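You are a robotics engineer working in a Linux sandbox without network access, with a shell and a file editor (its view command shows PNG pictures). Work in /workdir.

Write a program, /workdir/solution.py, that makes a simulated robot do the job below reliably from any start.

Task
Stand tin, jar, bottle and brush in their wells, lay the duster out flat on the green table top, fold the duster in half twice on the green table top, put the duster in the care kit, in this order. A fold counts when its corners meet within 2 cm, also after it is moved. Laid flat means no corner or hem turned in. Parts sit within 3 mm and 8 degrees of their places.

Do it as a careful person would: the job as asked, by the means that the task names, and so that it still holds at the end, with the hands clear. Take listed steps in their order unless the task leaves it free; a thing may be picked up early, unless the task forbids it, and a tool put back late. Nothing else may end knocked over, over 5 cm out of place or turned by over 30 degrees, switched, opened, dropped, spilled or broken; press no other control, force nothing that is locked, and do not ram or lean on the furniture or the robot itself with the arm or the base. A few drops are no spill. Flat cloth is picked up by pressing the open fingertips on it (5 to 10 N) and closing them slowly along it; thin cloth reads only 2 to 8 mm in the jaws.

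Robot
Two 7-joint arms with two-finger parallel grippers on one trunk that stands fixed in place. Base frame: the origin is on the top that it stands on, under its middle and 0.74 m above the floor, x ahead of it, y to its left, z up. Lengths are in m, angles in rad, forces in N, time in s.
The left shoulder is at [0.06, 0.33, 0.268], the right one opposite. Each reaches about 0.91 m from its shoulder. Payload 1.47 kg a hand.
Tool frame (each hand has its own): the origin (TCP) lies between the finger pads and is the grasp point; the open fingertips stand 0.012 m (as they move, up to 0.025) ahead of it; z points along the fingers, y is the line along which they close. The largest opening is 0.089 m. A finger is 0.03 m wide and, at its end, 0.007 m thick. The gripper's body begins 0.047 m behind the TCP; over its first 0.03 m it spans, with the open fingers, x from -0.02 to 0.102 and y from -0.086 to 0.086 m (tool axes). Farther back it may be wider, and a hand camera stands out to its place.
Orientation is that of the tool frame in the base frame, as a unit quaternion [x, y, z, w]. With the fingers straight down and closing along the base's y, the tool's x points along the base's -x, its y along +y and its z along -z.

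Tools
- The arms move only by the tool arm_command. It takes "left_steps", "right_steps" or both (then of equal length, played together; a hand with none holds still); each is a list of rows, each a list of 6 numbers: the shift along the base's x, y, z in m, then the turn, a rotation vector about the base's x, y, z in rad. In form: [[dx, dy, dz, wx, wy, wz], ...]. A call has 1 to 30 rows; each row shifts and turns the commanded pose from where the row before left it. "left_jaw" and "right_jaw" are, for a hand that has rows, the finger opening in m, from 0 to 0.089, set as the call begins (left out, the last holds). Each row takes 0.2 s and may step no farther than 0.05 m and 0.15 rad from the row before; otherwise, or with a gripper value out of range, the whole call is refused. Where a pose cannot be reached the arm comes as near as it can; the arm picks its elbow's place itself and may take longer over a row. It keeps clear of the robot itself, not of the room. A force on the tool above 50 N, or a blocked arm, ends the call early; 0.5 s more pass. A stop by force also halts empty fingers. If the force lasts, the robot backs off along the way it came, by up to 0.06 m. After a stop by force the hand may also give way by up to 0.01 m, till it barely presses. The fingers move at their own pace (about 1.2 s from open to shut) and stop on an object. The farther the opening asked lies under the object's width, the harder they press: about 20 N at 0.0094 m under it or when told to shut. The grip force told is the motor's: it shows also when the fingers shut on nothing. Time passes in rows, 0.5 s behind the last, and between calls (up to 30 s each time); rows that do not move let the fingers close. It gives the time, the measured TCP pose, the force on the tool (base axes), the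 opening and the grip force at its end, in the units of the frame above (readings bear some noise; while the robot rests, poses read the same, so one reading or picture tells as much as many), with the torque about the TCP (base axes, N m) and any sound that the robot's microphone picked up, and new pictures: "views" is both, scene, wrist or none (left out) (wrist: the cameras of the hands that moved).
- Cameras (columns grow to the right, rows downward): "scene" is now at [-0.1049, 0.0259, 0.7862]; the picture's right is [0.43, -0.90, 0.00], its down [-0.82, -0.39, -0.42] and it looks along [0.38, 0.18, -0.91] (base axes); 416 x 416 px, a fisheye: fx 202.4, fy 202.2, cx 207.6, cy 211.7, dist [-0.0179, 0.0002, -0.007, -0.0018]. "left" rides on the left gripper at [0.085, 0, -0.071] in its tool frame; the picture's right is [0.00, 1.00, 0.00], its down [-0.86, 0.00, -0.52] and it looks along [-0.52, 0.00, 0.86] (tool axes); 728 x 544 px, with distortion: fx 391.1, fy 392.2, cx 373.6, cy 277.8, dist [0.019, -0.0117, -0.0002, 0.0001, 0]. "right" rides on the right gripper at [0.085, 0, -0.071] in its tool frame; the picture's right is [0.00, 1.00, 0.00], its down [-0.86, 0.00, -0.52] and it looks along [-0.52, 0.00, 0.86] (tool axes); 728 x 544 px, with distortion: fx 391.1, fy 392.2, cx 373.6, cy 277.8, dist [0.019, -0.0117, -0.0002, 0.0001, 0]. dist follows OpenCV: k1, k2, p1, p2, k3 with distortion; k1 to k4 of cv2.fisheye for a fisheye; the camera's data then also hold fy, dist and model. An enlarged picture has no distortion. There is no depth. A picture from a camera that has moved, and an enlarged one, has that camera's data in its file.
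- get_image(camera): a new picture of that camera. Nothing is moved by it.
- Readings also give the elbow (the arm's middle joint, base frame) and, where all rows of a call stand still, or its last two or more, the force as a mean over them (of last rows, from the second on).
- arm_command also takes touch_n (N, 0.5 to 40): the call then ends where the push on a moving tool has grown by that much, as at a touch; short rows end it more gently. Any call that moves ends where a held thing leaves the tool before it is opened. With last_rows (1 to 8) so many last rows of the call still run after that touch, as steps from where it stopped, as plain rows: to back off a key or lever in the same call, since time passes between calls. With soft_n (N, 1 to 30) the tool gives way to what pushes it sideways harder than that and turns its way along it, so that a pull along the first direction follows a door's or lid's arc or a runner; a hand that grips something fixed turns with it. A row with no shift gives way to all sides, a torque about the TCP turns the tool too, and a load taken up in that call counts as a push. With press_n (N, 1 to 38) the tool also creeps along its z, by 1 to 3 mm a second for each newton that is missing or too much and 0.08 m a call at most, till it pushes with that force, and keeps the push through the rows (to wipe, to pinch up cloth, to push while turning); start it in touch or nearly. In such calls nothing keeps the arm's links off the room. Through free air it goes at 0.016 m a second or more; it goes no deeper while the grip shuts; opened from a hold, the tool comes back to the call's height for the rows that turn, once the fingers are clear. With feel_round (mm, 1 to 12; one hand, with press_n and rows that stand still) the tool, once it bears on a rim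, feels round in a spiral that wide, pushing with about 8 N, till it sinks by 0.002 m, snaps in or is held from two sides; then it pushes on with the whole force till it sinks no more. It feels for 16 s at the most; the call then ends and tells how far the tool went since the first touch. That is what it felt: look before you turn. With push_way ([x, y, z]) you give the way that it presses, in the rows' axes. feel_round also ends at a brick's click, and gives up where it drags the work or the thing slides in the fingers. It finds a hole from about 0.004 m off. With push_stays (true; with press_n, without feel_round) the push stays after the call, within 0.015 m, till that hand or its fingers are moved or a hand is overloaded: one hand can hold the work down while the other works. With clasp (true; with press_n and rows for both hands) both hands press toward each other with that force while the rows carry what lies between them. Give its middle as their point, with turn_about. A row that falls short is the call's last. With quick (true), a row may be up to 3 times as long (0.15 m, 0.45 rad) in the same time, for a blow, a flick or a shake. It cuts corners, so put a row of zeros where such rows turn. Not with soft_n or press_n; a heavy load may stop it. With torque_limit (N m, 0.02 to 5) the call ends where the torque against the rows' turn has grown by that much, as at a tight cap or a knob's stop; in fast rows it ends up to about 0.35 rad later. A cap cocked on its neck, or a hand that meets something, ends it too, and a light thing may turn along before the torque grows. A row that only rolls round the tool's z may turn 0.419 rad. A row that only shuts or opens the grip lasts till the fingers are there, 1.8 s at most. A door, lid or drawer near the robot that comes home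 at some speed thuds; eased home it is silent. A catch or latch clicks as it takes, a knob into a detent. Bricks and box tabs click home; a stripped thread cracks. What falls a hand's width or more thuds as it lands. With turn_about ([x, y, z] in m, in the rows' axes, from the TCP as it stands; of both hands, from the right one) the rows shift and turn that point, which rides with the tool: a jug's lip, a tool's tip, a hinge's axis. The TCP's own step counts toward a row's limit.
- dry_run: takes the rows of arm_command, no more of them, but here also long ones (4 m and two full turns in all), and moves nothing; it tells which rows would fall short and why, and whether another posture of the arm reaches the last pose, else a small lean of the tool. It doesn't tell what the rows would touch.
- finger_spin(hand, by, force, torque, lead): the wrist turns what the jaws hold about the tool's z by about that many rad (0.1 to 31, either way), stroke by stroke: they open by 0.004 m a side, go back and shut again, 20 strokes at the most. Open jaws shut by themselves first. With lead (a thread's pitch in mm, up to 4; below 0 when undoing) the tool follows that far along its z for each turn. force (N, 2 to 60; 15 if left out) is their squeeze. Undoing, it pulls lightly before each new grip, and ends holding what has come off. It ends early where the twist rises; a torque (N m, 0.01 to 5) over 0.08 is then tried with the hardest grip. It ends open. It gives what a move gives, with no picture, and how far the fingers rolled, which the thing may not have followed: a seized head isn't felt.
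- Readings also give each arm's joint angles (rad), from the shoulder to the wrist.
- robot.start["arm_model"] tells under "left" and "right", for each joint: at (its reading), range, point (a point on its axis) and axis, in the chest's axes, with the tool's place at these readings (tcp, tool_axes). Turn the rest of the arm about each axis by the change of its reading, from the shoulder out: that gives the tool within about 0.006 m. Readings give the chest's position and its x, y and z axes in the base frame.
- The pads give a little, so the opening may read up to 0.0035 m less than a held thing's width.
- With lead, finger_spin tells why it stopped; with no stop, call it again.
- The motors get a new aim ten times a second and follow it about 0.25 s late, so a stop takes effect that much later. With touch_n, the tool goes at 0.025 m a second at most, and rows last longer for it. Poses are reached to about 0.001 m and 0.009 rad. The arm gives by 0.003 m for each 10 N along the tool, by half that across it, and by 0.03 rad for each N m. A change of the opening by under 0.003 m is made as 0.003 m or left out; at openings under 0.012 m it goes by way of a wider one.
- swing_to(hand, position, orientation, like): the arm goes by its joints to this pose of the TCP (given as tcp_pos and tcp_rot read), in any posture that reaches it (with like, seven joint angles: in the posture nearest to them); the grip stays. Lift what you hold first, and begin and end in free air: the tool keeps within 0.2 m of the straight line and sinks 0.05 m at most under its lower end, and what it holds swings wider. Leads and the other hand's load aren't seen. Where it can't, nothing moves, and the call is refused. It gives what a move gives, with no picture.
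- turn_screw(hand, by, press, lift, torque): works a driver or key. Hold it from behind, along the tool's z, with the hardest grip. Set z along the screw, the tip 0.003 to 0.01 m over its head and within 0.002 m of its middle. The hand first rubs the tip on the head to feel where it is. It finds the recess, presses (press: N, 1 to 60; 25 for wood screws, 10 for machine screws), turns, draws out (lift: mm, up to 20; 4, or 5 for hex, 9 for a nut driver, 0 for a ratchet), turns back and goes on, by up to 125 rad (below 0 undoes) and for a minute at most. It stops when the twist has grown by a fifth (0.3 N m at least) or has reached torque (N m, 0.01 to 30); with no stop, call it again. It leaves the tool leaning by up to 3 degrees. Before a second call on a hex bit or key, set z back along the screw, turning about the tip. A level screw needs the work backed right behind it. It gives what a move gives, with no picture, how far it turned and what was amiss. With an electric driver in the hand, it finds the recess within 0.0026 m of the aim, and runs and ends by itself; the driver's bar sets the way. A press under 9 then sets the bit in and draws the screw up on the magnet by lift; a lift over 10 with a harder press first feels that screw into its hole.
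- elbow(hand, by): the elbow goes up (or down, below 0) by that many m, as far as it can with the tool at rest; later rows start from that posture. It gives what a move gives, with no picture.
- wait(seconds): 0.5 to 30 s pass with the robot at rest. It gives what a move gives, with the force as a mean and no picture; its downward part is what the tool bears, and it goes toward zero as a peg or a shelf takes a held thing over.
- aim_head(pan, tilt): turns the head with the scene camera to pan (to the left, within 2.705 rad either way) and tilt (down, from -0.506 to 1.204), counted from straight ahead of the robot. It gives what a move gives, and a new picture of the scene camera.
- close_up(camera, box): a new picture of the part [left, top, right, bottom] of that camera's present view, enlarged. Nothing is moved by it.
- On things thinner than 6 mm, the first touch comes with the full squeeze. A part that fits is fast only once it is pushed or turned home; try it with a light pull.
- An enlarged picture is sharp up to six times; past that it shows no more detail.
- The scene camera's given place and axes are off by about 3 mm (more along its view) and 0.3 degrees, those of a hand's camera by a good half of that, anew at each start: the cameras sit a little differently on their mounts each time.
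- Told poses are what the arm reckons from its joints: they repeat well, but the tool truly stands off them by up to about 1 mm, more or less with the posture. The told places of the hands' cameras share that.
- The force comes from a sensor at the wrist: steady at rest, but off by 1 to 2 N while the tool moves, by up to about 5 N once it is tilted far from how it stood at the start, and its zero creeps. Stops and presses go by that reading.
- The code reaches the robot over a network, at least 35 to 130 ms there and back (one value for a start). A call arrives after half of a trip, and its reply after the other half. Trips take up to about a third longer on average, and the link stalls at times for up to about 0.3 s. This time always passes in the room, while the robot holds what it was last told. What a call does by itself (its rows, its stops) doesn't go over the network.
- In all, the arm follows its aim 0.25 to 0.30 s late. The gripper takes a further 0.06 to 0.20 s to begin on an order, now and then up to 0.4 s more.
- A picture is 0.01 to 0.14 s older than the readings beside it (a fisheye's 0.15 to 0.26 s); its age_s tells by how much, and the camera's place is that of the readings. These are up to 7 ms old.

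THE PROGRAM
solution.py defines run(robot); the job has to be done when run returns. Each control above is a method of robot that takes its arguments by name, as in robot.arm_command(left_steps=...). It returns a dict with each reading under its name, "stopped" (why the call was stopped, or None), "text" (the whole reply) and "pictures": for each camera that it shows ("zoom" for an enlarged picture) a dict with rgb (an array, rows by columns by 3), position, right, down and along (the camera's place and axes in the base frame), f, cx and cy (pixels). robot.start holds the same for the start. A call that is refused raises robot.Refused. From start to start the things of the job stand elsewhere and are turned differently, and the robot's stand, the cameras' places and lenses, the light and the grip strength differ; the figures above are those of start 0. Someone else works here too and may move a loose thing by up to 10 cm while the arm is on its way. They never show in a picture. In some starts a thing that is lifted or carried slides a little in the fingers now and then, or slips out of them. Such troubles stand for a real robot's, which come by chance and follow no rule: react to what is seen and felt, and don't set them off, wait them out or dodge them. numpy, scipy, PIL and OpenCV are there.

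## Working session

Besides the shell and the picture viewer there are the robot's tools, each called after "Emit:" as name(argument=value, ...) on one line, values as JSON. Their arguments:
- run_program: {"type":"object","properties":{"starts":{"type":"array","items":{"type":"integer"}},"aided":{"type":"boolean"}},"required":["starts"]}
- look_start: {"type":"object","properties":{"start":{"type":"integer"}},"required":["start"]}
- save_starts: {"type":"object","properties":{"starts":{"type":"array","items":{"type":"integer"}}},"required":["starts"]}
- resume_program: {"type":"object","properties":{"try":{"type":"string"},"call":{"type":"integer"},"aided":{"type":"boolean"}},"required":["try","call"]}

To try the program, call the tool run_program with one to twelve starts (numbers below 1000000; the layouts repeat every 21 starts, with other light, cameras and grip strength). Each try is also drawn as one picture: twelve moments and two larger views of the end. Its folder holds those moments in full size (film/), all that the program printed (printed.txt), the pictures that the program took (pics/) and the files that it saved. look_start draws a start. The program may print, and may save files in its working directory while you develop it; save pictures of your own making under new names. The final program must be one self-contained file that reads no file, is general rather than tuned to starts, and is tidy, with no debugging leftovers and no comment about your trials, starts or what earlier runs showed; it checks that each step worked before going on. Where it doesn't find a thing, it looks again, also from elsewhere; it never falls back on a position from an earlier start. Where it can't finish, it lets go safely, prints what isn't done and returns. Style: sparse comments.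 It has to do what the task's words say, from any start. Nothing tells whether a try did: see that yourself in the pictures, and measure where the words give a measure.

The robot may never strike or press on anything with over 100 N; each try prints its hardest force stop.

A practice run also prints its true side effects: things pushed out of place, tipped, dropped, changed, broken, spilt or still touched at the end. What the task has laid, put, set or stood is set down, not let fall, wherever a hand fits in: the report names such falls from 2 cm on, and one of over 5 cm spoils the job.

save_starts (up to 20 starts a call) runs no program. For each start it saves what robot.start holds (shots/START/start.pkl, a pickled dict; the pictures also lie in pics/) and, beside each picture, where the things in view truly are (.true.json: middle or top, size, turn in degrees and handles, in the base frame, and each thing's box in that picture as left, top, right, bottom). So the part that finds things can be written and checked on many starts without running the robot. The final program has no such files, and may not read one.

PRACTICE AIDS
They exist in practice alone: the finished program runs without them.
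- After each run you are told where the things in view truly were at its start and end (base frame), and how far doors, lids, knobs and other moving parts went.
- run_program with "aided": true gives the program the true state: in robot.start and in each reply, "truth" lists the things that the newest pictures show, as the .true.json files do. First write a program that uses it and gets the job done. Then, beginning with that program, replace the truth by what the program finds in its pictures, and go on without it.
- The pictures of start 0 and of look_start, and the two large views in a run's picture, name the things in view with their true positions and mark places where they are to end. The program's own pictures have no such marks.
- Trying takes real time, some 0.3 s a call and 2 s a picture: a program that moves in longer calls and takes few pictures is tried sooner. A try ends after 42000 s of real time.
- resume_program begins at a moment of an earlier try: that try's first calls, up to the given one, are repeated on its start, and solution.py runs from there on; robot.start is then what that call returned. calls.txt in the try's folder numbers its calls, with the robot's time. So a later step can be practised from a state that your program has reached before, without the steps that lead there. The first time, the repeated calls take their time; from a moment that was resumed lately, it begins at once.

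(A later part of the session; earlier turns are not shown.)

```bash
cd /workdir && sed -n 1,700p solution.py
```

```text
"""Pack a leather care kit: four things into their wells, then the duster laid flat, folded twice and put in."""
import contextlib
import copy
import functools
import itertools

import cv2
import numpy as np
from scipy import ndimage
from scipy.optimize import least_squares
from scipy.spatial.distance import cdist
from scipy.spatial.transform import Rotation

HANDS = ("left", "right")
SIGN = {"left": 1, "right": -1}
UP = np.array([0.0, 0.0, 1.0])
STILL = [0.0] * 6


class Retry(Exception):
    """A step went wrong in a way that a new look may mend."""


class Refusal(Retry):
    """The robot refused a call, and nothing moved."""


class GiveUp(Exception):
    """The job cannot be finished."""


def other(hand):
    return "right" if hand == "left" else "left"


def wrap(angle):
    return (angle + np.pi) % (2 * np.pi) - np.pi


def norm(v):
    return float(np.linalg.norm(v))


def unit(v):
    return np.asarray(v, float) / (np.linalg.norm(v, axis=-1, keepdims=True) + 1e-12)


def heading(angle):
    return np.array([np.cos(angle), np.sin(angle)])


def angle_of(v):
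    return float(np.arctan2(v[1], v[0]))


def perp(v):
    v = np.asarray(v)
    return np.stack([-v[..., 1], v[..., 0]], -1)


def cross2(a, b):
    return a[..., 0] * b[..., 1] - a[..., 1] * b[..., 0]


def at(xy, z):
    xy = np.asarray(xy, float)[..., :2]
    return np.concatenate([xy, np.broadcast_to(z, xy.shape[:-1])[..., None]], -1)


def turned(rotvec):
    return cv2.Rodrigues(np.asarray(rotvec, float))[0]


def rotvec_of(R):
    return Rotation.from_matrix(R).as_rotvec()


def placed(points, pose):
    """Points of a thing's own frame, for the thing at pose (x, y, yaw)."""
    points = np.array(points, float)
    points[..., :2] = points[..., :1] * heading(pose[2]) + points[..., 1:2] * perp(heading(pose[2])) + pose[:2]
    return points


def local(points, pose):
    d = np.asarray(points, float)[..., :2] - pose[:2]
    return np.stack([d @ heading(pose[2]), d @ perp(heading(pose[2]))], -1)


def down(yaw, pitch=0.0):
    """Fingers down, the camera's side toward yaw; pitch tips the fingers toward that side."""
    return turned(yaw * UP) @ turned([0, -pitch, 0]) @ np.diag([1.0, -1.0, -1.0])


def upright(xy, yaw=0.0, z=0.0):
    return at(xy, z), turned(yaw * UP)


def lean(R):
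    return float(np.arccos(np.clip(abs(R[2, 2]), 0, 1)))


def compose(a, b):
    return a[0] + a[1] @ b[0], a[1] @ b[1]


def inverse(a):
    return -a[1].T @ a[0], a[1].T


def tip_length(opening):
    return np.sqrt(0.055 ** 2 - (opening / 2 - 0.009) ** 2) - 0.03


# ---------------------------------------------------------------- arms and clearance

def beads(*bars):
    """Spheres (x, y, z, radius) along bars given as (start, end, radius, count)."""
    return np.vstack([np.c_[np.linspace(a, b, n), np.full(n, r)] for a, b, r, n in bars])


def hand_spheres(p, R, opening):
    w, tip = opening / 2, tip_length(opening)
    bars = [((0.05, 0, -0.12), (0.075, 0, -0.1), 0.012, 2), ((0.086, 0, -0.066), (0.097, 0, -0.087), 0.021, 2),
            ((0, -0.02, -0.105), (0, 0.02, -0.105), 0.04, 2), ((-0.045, 0, -0.091), (-0.045, 0, -0.115), 0.02, 2),
            ((0, 0.046, -0.18), (0, 0.046, -0.18), 0.015, 1)]
    for s in (-1, 1):
        bars += [((-0.011, s * (w + 0.003), tip - 0.004), (0.011, s * (w + 0.003), tip - 0.004), 0.004, 4),
                 ((-0.008, s * (w + 0.006), tip - 0.02), (0.008, s * (w + 0.006), tip - 0.02), 0.008, 2),
                 ((0, s * (w + 0.012), tip - 0.04), (0, s * (w + 0.024), tip - 0.064), 0.015, 3),
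                 ((0, s * (w / 2 + 0.044), -0.068), (0, s * 0.045, -0.09), 0.018, 2)]
    s = beads(*bars)
    s[:, :3] = s[:, :3] @ R.T + p
    return s


TRUNK = beads(((0, 0, 0.03), (0, 0, 0.09), 0.05, 3), ((0.04, 0, 0.12), (0.04, 0, 0.12), 0.035, 1),
              ((-0.005, 0, 0.13), (-0.11, 0, 0.76), 0.028, 18))
NOBODY, ARM_BEADS = np.zeros((0, 4)), 30
LENS = np.array([0.085, 0.0, -0.071])


def gap(a, b):
    return float((cdist(a[:, :3], b[:, :3]) - a[:, 3:] - b[:, 3]).min()) if len(a) and len(b) else 1.0


class Arm:
    def __init__(self, model, chest):
        self.q0, self.limits = np.array(model["at"]), np.array(model["range"])
        self.points, self.axes = np.array(model["point"]) + chest, unit(model["axis"])
        self.tcp = np.array(model["tcp"]) + chest
        self.tool = Rotation.from_matrix(np.array(model["tool_axes"]).T).as_matrix()
        self.shoulder = self.points[1]
        self.side = np.sign(self.shoulder[1])

    def fk(self, q):
        R, t, P, A = np.eye(3), np.zeros(3), np.empty((7, 3)), np.empty((7, 3))
        for i in range(7):
            P[i], A[i] = R @ self.points[i] + t, R @ self.axes[i]
            R = R @ turned(self.axes[i] * (q[i] - self.q0[i]))
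            t = P[i] - R @ self.points[i]
        return R @ self.tcp + t, R @ self.tool, P, A

    def bearing(self, p):
        return angle_of(np.asarray(p)[:2] - self.shoulder[:2])

    def reach(self, p):
        return norm(np.asarray(p)[:2] - self.shoulder[:2])

    def converge(self, q, p, R, swivel=None, rounds=6):
        """Least joint motion from q to the pose; with swivel, the elbow leans that far toward the trunk."""
        for _ in range(rounds):
            p0, R0, P, A = self.fk(q)
            J = np.vstack([np.cross(A, p0 - P).T, 0.3 * A.T])
            e = np.r_[p - p0, 0.3 * cv2.Rodrigues(R @ R0.T)[0].ravel()]
            if swivel is not None:
                ahead = unit(P[5] - P[1])
                normal = turned(self.side * swivel * ahead) @ unit(np.cross(UP, ahead))
                J = np.vstack([J, 0.3 * (np.cross(A, P[3] - P) @ normal) * (np.arange(7) < 3)])
                e = np.r_[e, -0.2 * normal @ (P[3] - P[1])]
            if norm(e) < 3e-4:
                return q
            dq = J.T @ np.linalg.solve(J @ J.T + 1e-5 * np.eye(len(e)), e)
            q = q + dq * min(1.0, 0.4 / np.abs(dq).max())
        return None

    def posture(self, p, R, swivel):
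        """Elbow-up joint angles for a pose, or None."""
        wrist = p - 0.247 * R[:, 2]
        far = np.clip(self.reach(wrist) / 0.65, 0, 1)
        q = np.array([-self.side * self.bearing(wrist), 1.6 * far ** 2 - 0.7, 0.0, 2.9 - 1.7 * far, 0.0, 1.0, 0.0])
        q[6] = rotvec_of(self.fk(q)[1].T @ R)[2] * np.sign(self.axes[6] @ self.tool[:, 2])
        q = self.converge(q, p, R, swivel, 30)
        if q is None:
            return None
        q = np.r_[wrap(q[:3]), q[3], wrap(q[4]), q[5], wrap(q[6])]
        flipped = np.r_[wrap(q[0] + np.pi), -q[1], wrap(q[2] + np.pi), q[3:]]
        return min((q, flipped), key=lambda v: abs(v[0]) + abs(v[2]))

    def swivel(self, q):
        P = self.fk(q)[2]
        ahead = unit(P[5] - P[1])
        aside = unit(np.cross(UP, ahead))
        return self.side * np.arctan2((P[1] - P[3]) @ aside, (P[3] - P[1]) @ np.cross(ahead, aside))

    def tucked(self, q):
        """The left elbow can swing out to the wall or in to the trunk: a posture nearer the middle, or None."""
        swivel = self.swivel(q) if self.side > 0 else 0.0
        if abs(q[1]) < 0.4 and swivel > (0.15 if q[3] < 2.85 else 0.35):
            return self.converge(q, *self.fk(q)[:2], swivel + 0.2 + 0.7 * (0.4 - abs(q[1])), 20)
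        if swivel > 0.7 and gap(self.spheres(q, 0.0)[0][5:], TRUNK) < 0.052:
            return self.converge(q, *self.fk(q)[:2], swivel - 0.18, 20)

    def advance(self, q, p, R):
        tucked = self.tucked(q)
        return self.converge(q if tucked is None else tucked, p, R)

    def slack(self, q):
        return float(min((q - self.limits[:, 0]).min(), (self.limits[:, 1] - q).min(), q[3] - 0.5, 3.13 - q[3]))

    def spheres(self, q, opening):
        """Spheres of the upper arm, of the forearm and of the hand."""
        p, R, P, A = self.fk(q)
        S, E, W = P[1], P[3], P[5]
        up, fore = unit(P[2] - S), A[4] * np.sign(A[4] @ (W - E))
        s, e, w, bend = -0.095 * self.side * A[1], 0.095 * self.side * A[3], 0.046 * self.side * A[5], W - 0.26 * fore
        upper = beads((at(S, 0.04), S, 0.048, 6), (S + s, S + s + 0.11 * up, 0.046, 3),
                      (S + 0.13 * up, E, 0.048, 4), (E + e / 2, E + e, 0.046, 2))
        lower = beads((bend + e, bend, 0.045, 3), (W - 0.2 * fore, W, 0.044, 5), (W - 0.08 * fore + 0.6 * w, W + w, 0.04, 2),
                      (W - w / 2, W - w / 2, 0.04, 1), (P[6] - 0.09 * R[:, 2], P[6] + 0.02 * R[:, 2], 0.041, 4))
        return upper, lower, hand_spheres(p, R, opening)


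def line(start, *stops, step=0.04, turn=0.13, long_way=False, least=1):
    """Poses along straight legs, without the start; long_way turns the other way about the vertical."""
    poses, (p0, R0) = [], start
    for p, R in stops:
        yaw = wrap(angle_of(R[:, 1]) - angle_of(R0[:, 1]))
        if long_way and abs(yaw) > 0.5:
            yaw -= 2 * np.pi * np.sign(yaw)
        rest = rotvec_of(turned(-yaw * UP) @ R @ R0.T)
        n = int(max(least, np.ceil(norm(p - p0) / step), np.ceil((np.hypot(yaw, norm(rest)) + abs(rest[2])) / turn)))
        poses += [(p0 + (p - p0) * t, turned(yaw * t * UP) @ turned(rest * t) @ R0) for t in np.arange(1, n + 1) / n]
        p0, R0 = p, R
    return poses


def together(start, *stops, least=1, **pace):
    """Paths of equal length for the hands of these {hand: pose} stops."""
    paths = {hand: [] for hand in start}
    for a, b in zip((start,) + stops, stops):
        count = max(len(line(a[hand], b[hand], least=least, **pace)) for hand in start)
        for hand in start:
            paths[hand] += line(a[hand], b[hand], least=count, **pace)
    return paths


# ---------------------------------------------------------------- moving

KIT_HALF, KIT_TOP = np.array([0.1525, 0.102]), 0.03
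TRAY, TRAY_HALF, TRAY_FLOOR = np.array([0.0505, 0.0]), np.array([0.095, 0.095]), 0.005
INSERT, INSERT_HALF, INSERT_TOP = np.array([-0.0985, 0.0]), np.array([0.047, 0.095]), 0.024
WELL_FLOOR, WELL_PLAY = 0.012, 0.00075
ELBOW_ROOM = {"left": 0.262, "right": 0.21}


class Rig:
    """The robot, with what is known of the room and moves that keep clear of it."""

    def __init__(self, robot):
        self.robot, self.state = robot, dict(robot.start)
        chest = np.array(self.state["chest position"])
        self.arms = {h: Arm(self.state["arm_model"][h], chest) for h in HANDS}
        self.aims = {hand: self.pose(hand) for hand in HANDS}
        self.table, self.edges = None, []
        self.kit, self.berth, self.leeway = None, 0.0, 0.0
        self.things = {}

    def call(self, name, **arguments):
        try:
            reply = getattr(self.robot, name)(**arguments)
        except self.robot.Refused as refusal:
            raise Refusal(refusal) from refusal
        self.state.update(reply)
        if "clock" in reply:
            for hand in HANDS:
                self.follow(hand, reply.get("stopped") or "press_n" in arguments)
        if "passed its limit" in reply["text"]:
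            hand = "left" if "(left hand)" in reply["text"] else "right"
            self.things[f"bump {len(self.things)}"] = hand_spheres(*self.pose(hand), self.opening(hand))
            raise Retry(f"the {hand} hand met something")
        if "was blocked" in reply["text"] or "leant on" in reply["text"] and "press_n" in arguments:
            raise Retry("an arm was blocked")
        return reply

    def follow(self, hand, lost):
        """Rows add to the commanded pose, and the readings scatter round it: keep a mean."""
        (p, R), (now, S) = self.aims[hand], self.pose(hand)
        turn = rotvec_of(S @ R.T)
        share = 1.0 if lost or norm(now - p) > 0.0025 or norm(turn) > 0.02 else 0.25
        self.aims[hand] = p + share * (now - p), turned(share * turn) @ R

    def pose(self, hand):
        return np.array(self.state[hand + "_tcp_pos"]), Rotation.from_quat(self.state[hand + "_tcp_rot"]).as_matrix()

    def joints(self, hand):
        return np.array(self.state[hand + "_joint angles"])

    def opening(self, hand):
        return self.state[hand + "_opening"]

    def force(self, hand):
        return np.array(self.state[hand + "_contact_force"])

    @property
    def edge(self):
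        """Where the table top ends, ahead."""
        return np.median(self.edges[-3:]) if self.edges else self.table[1] + 0.004

    def ground(self, s):
        """Height of what lies under each sphere."""
        if self.kit is None:
            return np.zeros(len(s))
        where, r = local(s, self.kit), s[:, 3:]
        height = np.where((np.abs(where) < KIT_HALF + r + self.berth).all(1), KIT_TOP, 0.0)
        height[(np.abs(where - TRAY) < TRAY_HALF - r).all(1)] = TRAY_FLOOR
        height[(np.abs(where - INSERT) < INSERT_HALF - r).all(1)] = INSERT_TOP
        return np.where(s[:, 0] - s[:, 3] > self.edge, -0.1, height)

    def room(self, hand, q, opening, partner=None, ignore=None):
        """Spare clearance of a posture, below zero where it is too near to anything."""
        arm = self.arms[hand]
        upper, lower, tool = arm.spheres(q, opening)
        if partner is None:
            partner = self.body(other(hand))
        moving = np.vstack([upper[5:], lower, tool])
        things = np.vstack([NOBODY] + [s for name, s in self.things.items() if name != ignore])
        wide = min(self.table[3] - 0.005 - (moving[:, 1] + moving[:, 3]).max(),
                   gap(moving, TRUNK) - 0.015, gap(upper[5:], TRUNK) - 0.032, gap(moving, partner) - 0.01,
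                   gap(lower, partner[:ARM_BEADS]) - 0.018, gap(upper[11:], partner) - 0.044, gap(moving, partner[11:15]) - 0.044,
                   gap(tool, partner[:ARM_BEADS]) - 0.03, gap(moving[:-len(tool)], partner[ARM_BEADS:]) - 0.03,
                   gap(np.vstack([lower[3:], tool]), upper[:9]) - 0.01, 2 * (gap(lower[:4], partner[15:19]) - 0.038))
        return min(wide + self.leeway, (arm.slack(q) - 0.04) / 10, (moving[:, 0] - moving[:, 3]).min() + ELBOW_ROOM[hand],
                   (tool[:, :2] - tool[:, 3:] - [-0.06, min(self.table[2], -0.4) - 0.11]).min(),
                   self.table[1] + 0.19 - (tool[:, 0] + tool[:, 3]).max(), gap(tool, things) - 0.004, gap(lower, things) - 0.02,
                   (tool[:, 2] - tool[:, 3] * 0.9 - self.ground(tool)).min() + 0.002,
                   (lower[:, 2] - lower[:, 3] - self.ground(lower) - np.repeat([0.02, 0.006], [11, 4])).min())

    def body(self, hand, q=None, opening=None):
        return np.vstack(self.arms[hand].spheres(self.joints(hand) if q is None else q,
                                                 self.opening(hand) if opening is None else opening))

    def trace(self, hand, q, poses, opening, partner=None, ignore=None):
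        """The postures along a path, or None if one is out of reach or too near to something."""
        partner = self.body(other(hand)) if partner is None else partner
        floor, postures = min(0.0, self.room(hand, q, opening, partner, ignore) - 0.001), []
        for p, R in poses:
            q = self.arms[hand].advance(q, p, R)
            if q is None or self.room(hand, q, opening, partner, ignore) < floor:
< truncated lines 360-424 >
...in[1:])])
                rows[0] /= max(1.0, norm(rows[0, :3]) / 0.0495, norm(rows[0, 3:]) / 0.149)
                arguments[hand + "_steps"], self.aims[hand] = rows.tolist(), chain[-1]
            reply = self.call("arm_command", **arguments, **options)
            paths, jaws = {hand: path[count:] for hand, path in paths.items()}, None
            if reply["stopped"] or not all(paths.values()):
                return reply

    def move(self, hand, p, R=None, step=0.04, jaw=None, **options):
        start = self.aims[hand]
        path = line(start, (np.asarray(p, float), start[1] if R is None else R), step=step)
        return self.glide({hand: path}, None if jaw is None else {hand: jaw}, **options)

    def shift(self, hand, by, **options):
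        return self.move(hand, self.aims[hand][0] + by, **options)

    def set_jaws(self, jaws, rows=1, **options):
        arguments = {hand + "_steps": [STILL] * rows for hand in jaws}
        return self.call("arm_command", **arguments, **{hand + "_jaw": float(w) for hand, w in jaws.items()}, **options)

    def arrived(self, hand, p, R, within=0.006):
        now = self.pose(hand)
        return norm(now[0] - p) < within and norm(rotvec_of(now[1] @ R.T)) < 0.06

    def eased(self, leeway, function, *arguments):
        """Call a function with this much less clearance asked for."""
        self.leeway += leeway
        try:
            return function(*arguments)
        finally:
            self.leeway -= leeway

    def travel(self, hand, p, R, jaw=None, suits=lambda q: True):
        """Take an empty hand to a pose, in a posture that suits what is to follow. False if there is no way."""
        def go(*goal):
            return self.go_straight(hand, *goal) or self.go_by_joints(hand, *goal)

        def squeeze(*goal):
            return self.eased(0.01, go, *goal)

        arm, goal = self.arms[hand], (np.asarray(p, float), R, jaw, suits)
        if go(*goal):
            return True
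        if not any(suits(q) for q in self.postures(hand, *goal[:2], jaw or self.opening(hand))):
            return False
        hubs = [(at(arm.shoulder[:2] + 0.36 * heading(way), 0.25), down(way)) for way in (arm.bearing(p), -0.2 * arm.side)]
        return (self.get_clear(hand) and go(*goal) or any(go(*hub) and go(*goal) for hub in hubs)
                or squeeze(*goal) or any(squeeze(*hub) and squeeze(*goal) for hub in hubs))

    def get_clear(self, hand):
        """Ease a cramped arm away from what it is near, by small moves. False if none was needed or found."""
        def room(q):
            return -1.0 if q is None else self.room(hand, q, self.opening(hand)) + 0.002 * min(arm.slack(q), 0.4)

        arm, moved = self.arms[hand], False
        for _ in range(6):
            (p, R), q = self.aims[hand], self.joints(hand)
            steps = [(p + 0.02 * unit(way), R) for way in itertools.product((-1, 0, 1), (-1, 0, 1), (0, 1)) if any(way)]
            step = max(steps + [(p, turned(yaw * UP) @ R) for yaw in (-0.25, 0.25)],
                       key=lambda pose: room(arm.converge(q, *pose)) + 0.05 * pose[0][2])
            raised = arm.converge(q, p, R, arm.swivel(q) - np.clip(arm.swivel(q), -0.2, 0.2), 20) if abs(arm.swivel(q)) > 0.35 else q
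            gains = [room(v) - room(q) for v in (arm.converge(q, *step), raised)]
            if room(q) > 0.02 or max(gains) < 0.001:
                break
            moved = True
            if gains[0] > gains[1]:
                self.move(hand, *step)
            else:
                self.set_elbow(hand, raised)
        return moved

    def go_straight(self, hand, p, R, jaw=None, suits=lambda q: True):
        start, opening = self.pose(hand), max(self.opening(hand), jaw or 0.0)
        near = norm(start[0][:2] - p[:2]) < 0.03 and norm(rotvec_of(R @ start[1].T)) < 0.4
        for level, long_way in itertools.product((0.0,) * near + (0.14, 0.22), (False, True)):
            top = max(level, min(start[0][2], p[2]))
            stops = [(at(start[0], top), start[1])] * bool(start[0][2] < top - 0.005)
            stops += [(at(p, top), R)] * bool(p[2] < top - 0.005)
            path = line(start, *stops, (p, R), long_way=long_way)
            postures = self.trace(hand, self.joints(hand), path, opening)
            if postures and self.room(hand, postures[-1], jaw or opening) >= 0 and suits(postures[-1]):
                self.glide({hand: path}, None if jaw is None else {hand: jaw})
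                return self.arrived(hand, p, R) and self.eased(0.004, suits, self.joints(hand))
        return False

    def go_by_joints(self, hand, p, R, jaw=None, suits=lambda q: True):
        opening = jaw or self.opening(hand)
        for level in (0.17, 0.24, 0.32):
            top = (at(p, max(p[2], level)), R)
            descent = line(top, (p, R))
            for q in self.postures(hand, *top, opening):
                postures = self.trace(hand, q, descent, opening)
                if postures and suits(postures[-1]) and self.swing(hand, q, *top, level):
                    if self.trace(hand, self.joints(hand), descent, opening):
                        self.move(hand, p, R, jaw=jaw)
                        return self.arrived(hand, p, R) and self.eased(0.004, suits, self.joints(hand))
        return False

    def swing(self, hand, goal, p, R, level):
        start, opening, partner = self.pose(hand), self.opening(hand), self.body(other(hand))
        rise = line(start, (at(start[0], max(start[0][2], level)), start[1]))
        postures = self.trace(hand, self.joints(hand), rise, opening)
        if not postures:
            return False
        q, arm = postures[-1], self.arms[hand]
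        floor = min(0.0, self.room(hand, q, opening) - 0.002)
        for t in np.linspace(0, 1, 14):
            between = q + t * (goal - q)
            if self.room(hand, between, opening, partner) < floor or arm.fk(between)[0][2] < 0.13:
                return False
        if start[0][2] < level - 0.005:
            self.glide({hand: rise})
        try:
            self.call("swing_to", hand=hand, position=p.tolist(), like=goal.tolist(),
                      orientation=Rotation.from_matrix(R).as_quat().tolist())
        except Refusal:
            return False
        return self.arrived(hand, p, R)


# ---------------------------------------------------------------- pictures

TABLE_GREEN = np.float32([112, 140, 117])
# Bands of log(red / green), log(blue / green) and brightness, once the table has been given its true colour.
COLOURS = {
    "table": ((-0.40, -0.11), (-0.36, -0.03), (45, 230)),
    "cream": ((0.00, 0.18), (-0.42, -0.11), (50, 330)),
    "well": ((0.00, 0.40), (-0.70, -0.10), (15, 200)),
    "leather": ((0.18, 1.00), (-0.50, 0.00), (10, 150)),
    "label": ((-0.07, 0.09), (-0.17, 0.02), (150, 330)),
    "white": ((-0.11, 0.09), (-0.20, 0.08), (90, 330)),
    "black": ((-0.15, 0.15), (-0.20, 0.20), (-20, 145)),
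    "yellow": ((-0.04, 0.24), (-1.60, -0.36), (105, 330)),
    "amber": ((0.35, 1.50), (-2.00, -0.40), (15, 125)),
    "band": ((-1.60, -0.30), (-0.70, -0.10), (15, 150)),
    "wood": ((0.095, 0.30), (-0.50, -0.18), (100, 330)),
    "tan": ((-0.04, 0.30), (-0.50, -0.07), (70, 330)),
    "orange": ((0.24, 1.20), (-2.50, -0.52), (30, 330)),
    "duster": ((0.10, 1.50), (-2.50, -0.52), (30, 330)),
    "metal": ((-0.09, 0.12), (-0.10, 0.20), (55, 330)),
    "paper": ((-0.07, 0.18), (-0.34, -0.04), (110, 330)),
    "warm": ((0.08, 1.20), (-2.50, 0.00), (30, 330)),
}


def within(value, band, soft):
    return np.clip(np.minimum(value - band[0], band[1] - value) / soft + 0.5, 0, 1)


class View:
    def __init__(self, picture, mount=np.zeros(6), camera=None, gain=None):
        axes = Rotation.from_matrix(np.array([picture[k] for k in ("right", "down", "along")]).T).as_matrix()
        self.eye, self.axes = picture["position"] + axes @ mount[:3], axes @ turned(mount[3:])
        self.focal = np.array([picture["f"], picture.get("fy", picture["f"])])
        self.centre = np.array([picture["cx"], picture["cy"]])
        self.dist, self.fisheye = picture.get("dist", np.zeros(5)), picture.get("model") == "fisheye"
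        rgb = picture["rgb"].astype(np.float32) + 1
        green = (rgb[..., 1] > 1.1 * rgb[..., 0]) & (rgb[..., 1] > 1.04 * rgb[..., 2]) & (rgb[..., 1] > 70) \
            & (rgb[..., 1] < 1.5 * rgb[..., 0])
        if gain is None:
            gain = TABLE_GREEN / np.median(rgb[green], 0) if green.mean() > 0.01 else np.ones(3, np.float32)
        self.mount, self.camera, self.gain, self.rgb = mount, camera, gain, rgb * gain
        self.grey, self.red = self.rgb.mean(2), 3 * (self.rgb[..., 0] - self.rgb[..., 1])
        r, g, b = cv2.split(cv2.GaussianBlur(self.rgb, (0, 0), 0.7))
        self.tones = np.log(r / g), np.log(b / g), (r + g + b) / 3
        self.maps, self.clear = {"any": np.ones_like(self.grey)}, np.ones_like(self.grey)

    def behind(self, spheres):
        """The same view, with what these spheres hide left out."""
        view, turns = copy.copy(self), np.linspace(0, 2 * np.pi, 12, endpoint=False)[:, None]
        view.clear = self.clear.copy()
        for sphere in spheres:
            way = sphere[:3] - self.eye
            if norm(way) > 1.2 * sphere[3] and way @ self.axes[:, 2] > 0.3 * norm(way):
                a = unit(np.cross(way, self.axes[:, 0] + 0.01))
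                rim = sphere[:3] + 1.1 * sphere[3] * (np.cos(turns) * a + np.sin(turns) * np.cross(unit(way), a))
                cv2.fillConvexPoly(view.clear, self.project(rim).clip(-3000, 3000).round().astype(np.int32), 0.0)
        return view

    def colour(self, name):
        if name not in self.maps:
            if name.startswith("not "):
                self.maps[name] = 1 - self.colour(name[4:])
            else:
                bands = zip(self.tones, COLOURS[name], (0.05, 0.07, 30))
                self.maps[name] = np.prod([within(*band) for band in bands], 0)
        return self.maps[name]

    def project(self, points):
        c, k = (np.asarray(points, float) - self.eye) @ self.axes, self.dist
        if self.fisheye:
            r = np.hypot(c[..., :1], c[..., 1:2]) + 1e-12
            t = np.minimum(np.arctan2(r, c[..., 2:]), 1.6)
            n = c[..., :2] / r * t * np.polyval([k[3], k[2], k[1], k[0], 1], t * t)
        else:
            n = c[..., :2] / np.maximum(c[..., 2:], 1e-4)
            r2 = np.minimum((n * n).sum(-1, keepdims=True), 2.5)
            tangential = np.array([k[3], k[2]])
            n = n * (np.polyval([k[4], k[1], k[0], 1], r2) + 2 * (n @ tangential)[..., None]) + r2 * tangential
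        return n * self.focal + self.centre

    def pixels(self, image, uv, outside=0.0):
        shape = uv.shape[:-1]
        flat = np.clip(uv.reshape(-1, 2), -9, 9999).astype(np.float32)
        padded = np.resize(flat, (len(flat) // 512 + 1, 512, 2))
        values = cv2.remap(image, padded, None, cv2.INTER_LINEAR, borderValue=outside)
        return values.reshape((-1,) + image.shape[2:])[:len(flat)].reshape(shape + image.shape[2:])

    def sample(self, name, points):
        """How far the points have this colour, and how far they are in sight."""
        uv = self.project(points)
        seen = self.pixels(self.clear, uv)
        return self.pixels(self.colour(name), uv) * seen, seen


class Edge:
    """A line on a thing, with the way to its brighter (or redder) side and the colours on either side."""

    def __init__(self, points, toward, bright, dark, shown=True, red=False):
        keep = np.broadcast_to(shown, len(points))
        self.points, self.along = points[keep], unit(np.gradient(points, axis=0))[keep]
        self.toward = np.broadcast_to(toward, points.shape)[keep]
        self.bright, self.dark, self.red = bright, dark, red

    def seek(self, view, p, R, reach):
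        """Model points in sight, their normals in the picture, where the edge lies and whether it was found."""
        world = self.points @ R.T + p
        uv = view.project(world)
        along = unit(view.project(world + 1e-4 * self.along @ R.T) - uv)
        normal = perp(along)
        normal *= np.sign(((view.project(world + 1e-4 * self.toward @ R.T) - uv) * normal).sum(1))[:, None]
        offsets = np.arange(-reach - 4, reach + 4.1, 0.5)
        across = uv[:, None] + offsets[:, None] * normal[:, None]
        clear = view.pixels(view.clear, across)[:, np.abs(offsets) <= 4].min(1) > 0.99
        profile = sum(view.pixels(view.red if self.red else view.grey, across + k * along[:, None]) for k in (-1.5, 0, 1.5)) / 3
        stroke = self.dark == "stroke"
        slope = ndimage.gaussian_filter1d(profile, 2.0, axis=1, order=1 + stroke, mode="nearest") * (1 + 3 * stroke)
        probe = int(np.clip(0.004 * view.focal[0] / norm(world[0] - view.eye), 4, 6))
        score = np.sqrt(np.maximum(slope, 0)) * np.roll(view.pixels(view.colour(self.bright), across), -probe, 1)
        score *= np.roll(view.pixels(view.colour(self.bright if stroke else self.dark), across), probe, 1)
        score *= (slope >= np.roll(slope, 1, 1)) & (slope >= np.roll(slope, -1, 1)) & (np.abs(offsets) <= reach)
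        best = (score * (1 - 0.4 * np.abs(offsets) / reach)).argmax(1).clip(1, len(offsets) - 2)
        rows = np.arange(len(uv))
        a, b, c = (slope[rows, best + k] for k in (-1, 0, 1))
        offset = offsets[best] + 0.25 * np.clip((a - c) / (a - 2 * b + c - 1e-9), -1, 1)
        found = (score[rows, best] > 0.6) & (b > 0.8)
        return [v[clear] for v in (self.points, normal, uv + offset[:, None] * normal, found)]


def fit_edges(view, model, p, R, spread, reaches=(14, 6, 3), axes=np.eye(3)):
    """Refine a pose by a model's edges. Gives the pose, the share of edge points in sight that agree, their count."""
    def pose(x):
        return p + axes @ x[:3], turned(axes @ x[3:]) @ R

    def misses(x):
        q, S = pose(x)
        return ((view.project(points[found] @ S.T + q) - targets[found]) * normals[found]).sum(1)

    x, spread = np.zeros(6), np.asarray(spread, float)
    for reach in reaches:
        q, S = pose(x)
        parts = [edge.seek(view, q, S, reach) for edge in model((view.eye - q) @ S) if len(edge.points)]
        points, normals, targets, found = (np.concatenate(part) for part in zip(*parts))
        if found.sum() < 8:
            return p, R, 0.0, 0
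        for _ in range(6):
            miss = misses(x)
            J = np.array([(misses(x + 1e-6 * e) - miss) / 1e-6 for e in np.eye(6)]).T
            weight = 1 / (miss ** 2 + (reach / 5) ** 2)
            x = x - np.linalg.solve(J.T * weight @ J + np.diag(spread ** -2), J.T * weight @ miss + x / spread ** 2)
    agree = int((np.abs(misses(x)) < 1.5).sum())
    return *pose(x), agree / len(found), agree


def plan_grid(centre, half, cell):
    steps = [np.arange(-round(h / cell), round(h / cell) + 1) * cell for h in np.broadcast_to(half, 2)]
    return np.stack(np.meshgrid(*steps, indexing="ij"), -1) + centre
```

Emit:
run_program(starts=[231,232,233,234,235,236,237,238,239,240,241,242])

```text
start 231: the program ran to its end; ended at 938 s after 450 calls; force stops 0; side effects: none; picture: runs/145_start231/film.png
truly, at the start (base frame, m): care kit middle [0.475, -0.272, 0.015], turned 90.0 degrees; horsehair brush middle [0.245, -0.115, 0.018], turned 24.0 degrees; balm tin middle [0.222, 0.001, 0.014], turned -157.0 degrees; wax jar middle [0.261, -0.302, 0.021], turned -78.0 degrees; lotion bottle middle [0.315, -0.152, 0.042], turned -2.0 degrees; duster middle [0.33, 0.166, 0.022], its own corners [[0.363, 0.05, 0.003], [0.333, 0.152, 0.001], [0.224, 0.227, 0.001], [0.368, 0.131, 0.039]], 19% lying open; green table top top [0.25, 0.012, 0.0], turned 0.0 degrees; care kit top [0.475, -0.221, 0.005], turned 90.0 degrees
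truly, at the end (base frame, m): care kit middle [0.475, -0.272, 0.015], turned 90.0 degrees; horsehair brush middle [0.473, -0.37, 0.03], turned -180.0 degrees; balm tin middle [0.536, -0.359, 0.026], turned 139.0 degrees; wax jar middle [0.411, -0.348, 0.033], turned -69.0 degrees; lotion bottle middle [0.408, -0.395, 0.054], turned -126.0 degrees; duster middle [0.479, -0.225, 0.01], its own corners [[0.542, -0.297, 0.012], [0.541, -0.293, 0.009], [0.554, -0.287, 0.014], [0.546, -0.289, 0.013]], 25% lying open; green table top top [0.25, 0.012, 0.0], turned 0.0 degrees; care kit top [0.475, -0.221, 0.005], turned 90.0 degrees
the duster's corners are not between the fingers

start 232: the program ran to its end; ended at 1099 s after 544 calls; force stops 0; side effects: none; picture: runs/145_start232/film.png
truly, at the start (base frame, m): care kit middle [0.402, -0.195, 0.015], turned 93.0 degrees; horsehair brush middle [0.241, -0.336, 0.018], turned 10.0 degrees; balm tin middle [0.185, -0.089, 0.014], turned 56.0 degrees; wax jar middle [0.176, -0.27, 0.021], turned 160.0 degrees; lotion bottle middle [0.192, -0.184, 0.042], turned -40.0 degrees; duster middle [0.291, 0.143, 0.018], its own corners [[0.34, 0.034, 0.001], [0.328, 0.132, 0.005], [0.19, 0.223, 0.001], [0.312, 0.133, 0.045]], 19% lying open; green table top top [0.2, 0.062, 0.0], turned 0.0 degrees; care kit top [0.399, -0.145, 0.005], turned 93.0 degrees
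truly, at the end (base frame, m): care kit middle [0.402, -0.195, 0.015], turned 93.0 degrees; horsehair brush middle [0.407, -0.294, 0.03], turned -177.0 degrees; balm tin middle [0.469, -0.279, 0.026], turned -4.0 degrees; wax jar middle [0.343, -0.276, 0.033], turned 119.0 degrees; lotion bottle middle [0.344, -0.321, 0.054], turned -174.0 degrees; duster middle [0.39, -0.147, 0.011], its own corners [[0.341, -0.22, 0.025], [0.339, -0.216, 0.023], [0.336, -0.217, 0.008], [0.34, -0.221, 0.021]], 24% lying open; green table top top [0.2, 0.062, 0.0], turned 0.0 degrees; care kit top [0.399, -0.145, 0.005], turned 93.0 degrees

start 233: the program ran to its end; ended at 994 s after 488 calls; force stops 0; side effects: none; picture: runs/145_start233/film.png
truly, at the start (base frame, m): care kit middle [0.446, -0.211, 0.015], turned 89.0 degrees; horsehair brush middle [0.196, -0.072, 0.018], turned -155.0 degrees; balm tin middle [0.058, -0.196, 0.014], turned 173.0 degrees; lotion bottle middle [0.296, -0.381, 0.042], turned 95.0 degrees; duster middle [0.375, 0.19, 0.02], its own corners [[0.407, 0.06, 0.001], [0.388, 0.19, 0.001], [0.276, 0.295, 0.001], [0.43, 0.174, 0.021]], 20% lying open; green table top top [0.25, 0.012, 0.0], turned 0.0 degrees; care kit top [0.447, -0.161, 0.005], turned 89.0 degrees
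truly, at the end (base frame, m): care kit middle [0.446, -0.211, 0.015], turned 89.0 degrees; horsehair brush middle [0.442, -0.309, 0.03], turned 179.0 degrees; balm tin middle [0.506, -0.299, 0.026], turned 133.0 degrees; wax jar middle [0.38, -0.286, 0.033], turned 89.0 degrees; lotion bottle middle [0.377, -0.331, 0.054], turned -165.0 degrees; duster middle [0.458, -0.163, 0.01], its own corners [[0.516, -0.236, 0.006], [0.519, -0.231, 0.01], [0.518, -0.239, 0.009], [0.517, -0.231, 0.006]], 25% lying open; green table top top [0.25, 0.012, 0.0], turned 0.0 degrees; care kit top [0.447, -0.16, 0.005], turned 89.0 degrees
the jar is not between the fingers
the arms have no room to slide the duster

start 234: the program ran to its end; ended at 2047 s after 999 calls; force stops 0; side effects: none; picture: runs/145_start234/film.png
truly, at the start (base frame, m): care kit middle [0.478, -0.285, 0.015], turned 89.0 degrees; horsehair brush middle [0.211, -0.127, 0.018], turned -79.0 degrees; balm tin middle [0.377, -0.03, 0.014], turned -121.0 degrees; wax jar middle [0.25, -0.382, 0.021], turned 120.0 degrees; lotion bottle middle [0.291, -0.199, 0.042], turned 61.0 degrees; duster middle [0.306, 0.143, 0.02], its own corners [[0.325, 0.021, 0.005], [0.303, 0.137, 0.001], [0.211, 0.233, 0.001], [0.363, 0.126, 0.019]], 19% lying open; green table top top [0.25, 0.012, 0.0], turned 0.0 degrees; care kit top [0.479, -0.235, 0.005], turned 89.0 degrees
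truly, at the end (base frame, m): care kit middle [0.478, -0.285, 0.015], turned 89.0 degrees; horsehair brush middle [0.476, -0.383, 0.03], turned 0.0 degrees; balm tin middle [0.539, -0.372, 0.026], turned -165.0 degrees; wax jar middle [0.414, -0.361, 0.033], turned 134.0 degrees; lotion bottle middle [0.411, -0.408, 0.054], turned -62.0 degrees; duster middle [0.493, -0.238, 0.011], its own corners [[0.55, -0.308, 0.019], [0.55, -0.31, 0.011], [0.557, -0.306, 0.006], [0.549, -0.304, 0.009]], 24% lying open; green table top top [0.25, 0.012, 0.0], turned 0.0 degrees; care kit top [0.479, -0.235, 0.005], turned 89.0 degrees
the bottle slipped from the fingers
the brush slipped from the fingers
the brush slipped from the fingers
the brush is not in sight
the duster does not stay at the table's edge

start 235: the program ran to its end; ended at 3070 s after 1473 calls; force stops 0; side effects: none; picture: runs/145_start235/film.png
truly, at the start (base frame, m): care kit middle [0.46, -0.238, 0.015], turned 89.0 degrees; horsehair brush middle [0.238, -0.107, 0.018], turned 162.0 degrees; balm tin middle [0.263, -0.349, 0.014], turned -115.0 degrees; wax jar middle [0.166, -0.18, 0.021], turned 34.0 degrees; lotion bottle middle [0.327, 0.007, 0.042], turned 154.0 degrees; duster middle [0.32, 0.21, 0.016], its own corners [[0.358, 0.094, 0.001], [0.325, 0.194, 0.001], [0.223, 0.299, 0.001], [0.392, 0.233, 0.001]], 25% lying open; green table top top [0.25, 0.012, 0.0], turned 0.0 degrees; care kit top [0.461, -0.188, 0.005], turned 89.0 degrees
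truly, at the end (base frame, m): care kit middle [0.46, -0.238, 0.015], turned 89.0 degrees; horsehair brush middle [0.457, -0.337, 0.03], turned 179.0 degrees; balm tin middle [0.52, -0.326, 0.026], turned -111.0 degrees; wax jar middle [0.395, -0.314, 0.033], turned -23.0 degrees; lotion bottle middle [0.392, -0.36, 0.054], turned 12.0 degrees; duster middle [0.477, -0.193, 0.012], its own corners [[0.544, -0.257, 0.021], [0.528, -0.249, 0.006], [0.541, -0.258, 0.036], [0.54, -0.261, 0.032]], 24% lying open; green table top top [0.25, 0.012, 0.0], turned 0.0 degrees; care kit top [0.461, -0.188, 0.005], turned 89.0 degrees
the duster got rumpled

start 236: the program ran to its end; ended at 1177 s after 546 calls; force stops 0; side effects: none; picture: runs/145_start236/film.png
truly, at the start (base frame, m): care kit middle [0.451, -0.152, 0.015], turned 96.0 degrees; horsehair brush middle [0.203, -0.195, 0.018], turned -158.0 degrees; balm tin middle [0.214, 0.024, 0.014], turned 112.0 degrees; wax jar middle [0.287, -0.357, 0.021], turned 123.0 degrees; lotion bottle middle [0.178, -0.054, 0.042], turned 41.0 degrees; duster middle [0.343, 0.28, 0.02], its own corners [[0.384, 0.165, 0.001], [0.379, 0.273, 0.003], [0.252, 0.386, 0.001], [0.374, 0.253, 0.051]], 19% lying open; green table top top [0.25, 0.062, 0.0], turned 0.0 degrees; care kit top [0.446, -0.101, 0.005], turned 96.0 degrees
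truly, at the end (base frame, m): care kit middle [0.451, -0.152, 0.015], turned 96.0 degrees; horsehair brush middle [0.46, -0.249, 0.03], turned -174.0 degrees; balm tin middle [0.521, -0.231, 0.026], turned 51.0 degrees; wax jar middle [0.396, -0.234, 0.033], turned 136.0 degrees; lotion bottle middle [0.399, -0.281, 0.054], turned 70.0 degrees; duster middle [0.441, -0.102, 0.01], its own corners [[0.498, -0.17, 0.02], [0.492, -0.178, 0.016], [0.499, -0.171, 0.007], [0.498, -0.171, 0.006]], 23% lying open; green table top top [0.25, 0.062, 0.0], turned 0.0 degrees; care kit top [0.446, -0.101, 0.005], turned 96.0 degrees
an arm was blocked

start 237: the program ran to its end; ended at 1015 s after 502 calls; force stops 0; side effects: none; picture: runs/145_start237/film.png
truly, at the start (base frame, m): care kit middle [0.456, -0.225, 0.015], turned 89.0 degrees; horsehair brush middle [0.184, -0.28, 0.018], turned 67.0 degrees; balm tin middle [0.246, -0.132, 0.014], turned -161.0 degrees; wax jar middle [0.295, -0.269, 0.021], turned 119.0 degrees; lotion bottle middle [0.254, -0.371, 0.042], turned 13.0 degrees; duster middle [0.367, 0.181, 0.023], its own corners [[0.392, 0.05, 0.013], [0.418, 0.18, 0.001], [0.263, 0.256, 0.001], [0.412, 0.156, 0.023]], 18% lying open; green table top top [0.25, 0.012, 0.0], turned 0.0 degrees; care kit top [0.457, -0.174, 0.005], turned 89.0 degrees
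truly, at the end (base frame, m): care kit middle [0.456, -0.225, 0.015], turned 89.0 degrees; horsehair brush middle [0.453, -0.323, 0.03], turned 179.0 degrees; balm tin middle [0.517, -0.312, 0.026], turned 152.0 degrees; wax jar middle [0.391, -0.3, 0.033], turned 103.0 degrees; lotion bottle middle [0.387, -0.346, 0.054], turned -66.0 degrees; duster middle [0.456, -0.178, 0.011], its own corners [[0.509, -0.254, 0.017], [0.51, -0.254, 0.017], [0.514, -0.248, 0.007], [0.515, -0.247, 0.006]], 24% lying open; green table top top [0.25, 0.012, 0.0], turned 0.0 degrees; care kit top [0.457, -0.174, 0.005], turned 89.0 degrees

start 238: the program ran to its end; ended at 1084 s after 520 calls; force stops 0; side effects: none; picture: runs/145_start238/film.png
truly, at the start (base frame, m): care kit middle [0.455, -0.215, 0.015], turned -99.0 degrees; horsehair brush middle [0.191, -0.169, 0.018], turned 9.0 degrees; balm tin middle [0.25, -0.307, 0.014], turned -55.0 degrees; wax jar middle [0.326, -0.424, 0.021], turned 68.0 degrees; lotion bottle middle [0.281, -0.176, 0.042], turned 54.0 degrees; duster middle [0.354, 0.2, 0.016], its own corners [[0.398, 0.084, 0.002], [0.412, 0.186, 0.003], [0.272, 0.303, 0.001], [0.31, 0.17, 0.001]], 28% lying open; green table top top [0.25, 0.012, 0.0], turned 0.0 degrees; care kit top [0.447, -0.265, 0.005], turned -99.0 degrees
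truly, at the end (base frame, m): care kit middle [0.455, -0.215, 0.015], turned -99.0 degrees; horsehair brush middle [0.471, -0.118, 0.03], turned 171.0 degrees; balm tin middle [0.408, -0.12, 0.026], turned -98.0 degrees; wax jar middle [0.53, -0.149, 0.033], turned 79.0 degrees; lotion bottle middle [0.539, -0.104, 0.054], turned 100.0 degrees; duster middle [0.459, -0.278, 0.017], its own corners [[0.499, -0.353, 0.014], [0.5, -0.354, 0.015], [0.497, -0.358, 0.024], [0.504, -0.343, 0.017]], 23% lying open; green table top top [0.25, 0.012, 0.0], turned 0.0 degrees; care kit top [0.447, -0.265, 0.005], turned -99.0 degrees
the tin is not between the fingers

start 239: the program ran to its end; ended at 4930 s after 2306 calls; force stops 0; side effects: none; picture: runs/145_start239/film.png
truly, at the start (base frame, m): care kit middle [0.401, -0.145, 0.015], turned 92.0 degrees; horsehair brush middle [0.06, -0.122, 0.018], turned -6.0 degrees; balm tin middle [0.199, -0.009, 0.014], turned -31.0 degrees; wax jar middle [0.256, -0.354, 0.021], turned 6.0 degrees; lotion bottle middle [0.183, -0.138, 0.042], turned 7.0 degrees; duster middle [0.3, 0.184, 0.02], its own corners [[0.373, 0.084, 0.003], [0.319, 0.184, 0.001], [0.181, 0.221, 0.001], [0.344, 0.189, 0.048]], 20% lying open; green table top top [0.2, 0.062, 0.0], turned 0.0 degrees; care kit top [0.4, -0.095, 0.005], turned 92.0 degrees
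truly, at the end (base frame, m): care kit middle [0.401, -0.145, 0.015], turned 92.0 degrees; horsehair brush middle [0.404, -0.244, 0.03], turned -178.0 degrees; balm tin middle [0.466, -0.229, 0.026], turned -75.0 degrees; wax jar middle [0.34, -0.223, 0.033], turned 14.0 degrees; lotion bottle middle [0.34, -0.27, 0.054], turned 41.0 degrees; duster middle [0.408, -0.105, 0.014], its own corners [[0.471, -0.164, 0.023], [0.469, -0.17, 0.006], [0.474, -0.172, 0.006], [0.471, -0.17, 0.015]], 24% lying open; green table top top [0.2, 0.062, 0.0], turned 0.0 degrees; care kit top [0.4, -0.095, 0.005], turned 92.0 degrees
the tin is not between the fingers
no way to take the brush
no way to take the brush
the duster's corners do not meet
the arms cannot make that move
the arms cannot make that move

start 240: the program ran to its end; ended at 1206 s after 556 calls; force stops 0; side effects: none; picture: runs/145_start240/film.png
truly, at the start (base frame, m): care kit middle [0.459, -0.22, 0.015], turned 85.0 degrees; horsehair brush middle [0.244, -0.139, 0.018], turned 141.0 degrees; balm tin middle [0.231, -0.262, 0.014], turned -51.0 degrees; wax jar middle [0.23, -0.387, 0.021], turned 27.0 degrees; lotion bottle middle [0.12, -0.235, 0.042], turned 163.0 degrees; duster middle [0.337, 0.186, 0.02], its own corners [[0.361, 0.076, 0.002], [0.349, 0.174, 0.001], [0.234, 0.254, 0.001], [0.389, 0.157, 0.019]], 18% lying open; green table top top [0.25, 0.012, 0.0], turned 0.0 degrees; care kit top [0.463, -0.17, 0.005], turned 85.0 degrees
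truly, at the end (base frame, m): care kit middle [0.491, -0.313, 0.015], turned 85.0 degrees; horsehair brush middle [0.481, -0.411, 0.03], turned 175.0 degrees; balm tin middle [0.544, -0.405, 0.026], turned -64.0 degrees; wax jar middle [0.421, -0.384, 0.033], turned 6.0 degrees; lotion bottle middle [0.414, -0.43, 0.054], turned 23.0 degrees; duster middle [0.504, -0.273, 0.011], its own corners [[0.562, -0.346, 0.01], [0.556, -0.341, 0.009], [0.563, -0.341, 0.021], [0.562, -0.348, 0.019]], 25% lying open; green table top top [0.25, 0.012, 0.0], turned 0.0 degrees; care kit top [0.495, -0.263, 0.005], turned 85.0 degrees
the tin slipped from the fingers
the duster's corners are not between the fingers

start 241: the program ran to its end; ended at 2592 s after 1244 calls; force stops 0; side effects: none; picture: runs/145_start241/film.png
truly, at the start (base frame, m): care kit middle [0.435, -0.262, 0.015], turned -98.0 degrees; horsehair brush middle [0.262, -0.056, 0.018], turned 95.0 degrees; balm tin middle [0.201, -0.126, 0.014], turned 65.0 degrees; duster middle [0.384, 0.204, 0.017], its own corners [[0.424, 0.095, 0.001], [0.395, 0.187, 0.001], [0.291, 0.303, 0.001], [0.439, 0.219, 0.002]], 22% lying open; green table top top [0.25, 0.012, 0.0], turned 0.0 degrees; care kit top [0.428, -0.312, 0.005], turned -98.0 degrees
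truly, at the end (base frame, m): care kit middle [0.435, -0.262, 0.015], turned -98.0 degrees; horsehair brush middle [0.45, -0.164, 0.03], turned 172.0 degrees; balm tin middle [0.385, -0.169, 0.026], turned -1.0 degrees; wax jar middle [0.509, -0.194, 0.033], turned -99.0 degrees; lotion bottle middle [0.517, -0.149, 0.054], turned 175.0 degrees; duster middle [0.431, -0.314, 0.01], its own corners [[0.477, -0.396, 0.009], [0.476, -0.397, 0.008], [0.48, -0.396, 0.006], [0.479, -0.387, 0.006]], 24% lying open; green table top top [0.25, 0.012, 0.0], turned 0.0 degrees; care kit top [0.428, -0.312, 0.005], turned -98.0 degrees

start 242: the program ran to its end; ended at 1067 s after 539 calls; force stops 0; side effects: none; picture: runs/145_start242/film.png
truly, at the start (base frame, m): care kit middle [0.453, -0.262, 0.015], turned 88.0 degrees; horsehair brush middle [0.287, -0.169, 0.018], turned 155.0 degrees; balm tin middle [0.217, -0.003, 0.014], turned 52.0 degrees; wax jar middle [0.186, -0.334, 0.021], turned 124.0 degrees; lotion bottle middle [0.297, -0.285, 0.042], turned 103.0 degrees; duster middle [0.421, 0.185, 0.017], its own corners [[0.437, 0.061, 0.001], [0.437, 0.17, 0.001], [0.337, 0.288, 0.001], [0.436, 0.178, 0.044]], 21% lying open; green table top top [0.25, 0.012, 0.0], turned 0.0 degrees; care kit top [0.455, -0.211, 0.005], turned 88.0 degrees
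truly, at the end (base frame, m): care kit middle [0.453, -0.262, 0.015], turned 88.0 degrees; horsehair brush middle [0.449, -0.36, 0.03], turned 178.0 degrees; balm tin middle [0.512, -0.35, 0.026], turned -12.0 degrees; wax jar middle [0.387, -0.337, 0.033], turned 165.0 degrees; lotion bottle middle [0.383, -0.383, 0.054], turned 18.0 degrees; duster middle [0.467, -0.22, 0.013], its own corners [[0.521, -0.292, 0.006], [0.525, -0.291, 0.006], [0.525, -0.295, 0.009], [0.522, -0.286, 0.018]], 25% lying open; green table top top [0.25, 0.012, 0.0], turned 0.0 degrees; care kit top [0.455, -0.212, 0.005], turned 88.0 degrees
the jar slipped from the fingers
```

```bash
cd /workdir && ls runs/145_start235 runs/145_start235/film | head -40; ls runs/145_start235/pics | wc -l; ls runs/145_start235/pics | tail -20; for s in 231 232 233 234 235 236 237 238 239 240 241 242; do echo "== $s"; cat runs/145_start$s/printed.txt; done
```

```text
runs/145_start235:
calls.txt
film
film.png
pics
printed.txt
solution.py

runs/145_start235/film:
00_0s.png
01_78s.png
02_136s.png
03_276s.png
04_529s.png
05_813s.png
06_1003s.png
07_1375s.png
08_1879s.png
09_2437s.png
10_2704s.png
11_3070s.png
222
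699_left.json
699_left.png
747_left.json
747_left.png
770_left.json
770_left.png
806_left.json
806_left.png
842_left.json
842_left.png
863_left.json
863_left.png
902_left.json
902_left.png
934_left.json
934_left.png
963_left.json
963_left.png
977_left.json
977_left.png
== 231
the duster's corners are not between the fingers
== 232
== 233
the jar is not between the fingers
the arms have no room to slide the duster
== 234
the bottle slipped from the fingers
the brush slipped from the fingers
the brush slipped from the fingers
the brush is not in sight
the duster does not stay at the table's edge
== 235
the duster got rumpled
== 236
an arm was blocked
== 237
== 238
the tin is not between the fingers
== 239
the tin is not between the fingers
no way to take the brush
no way to take the brush
the duster's corners do not meet
the arms cannot make that move
the arms cannot make that move
== 240
the tin slipped from the fingers
the duster's corners are not between the fingers
== 241
== 242
the jar slipped from the fingers
```

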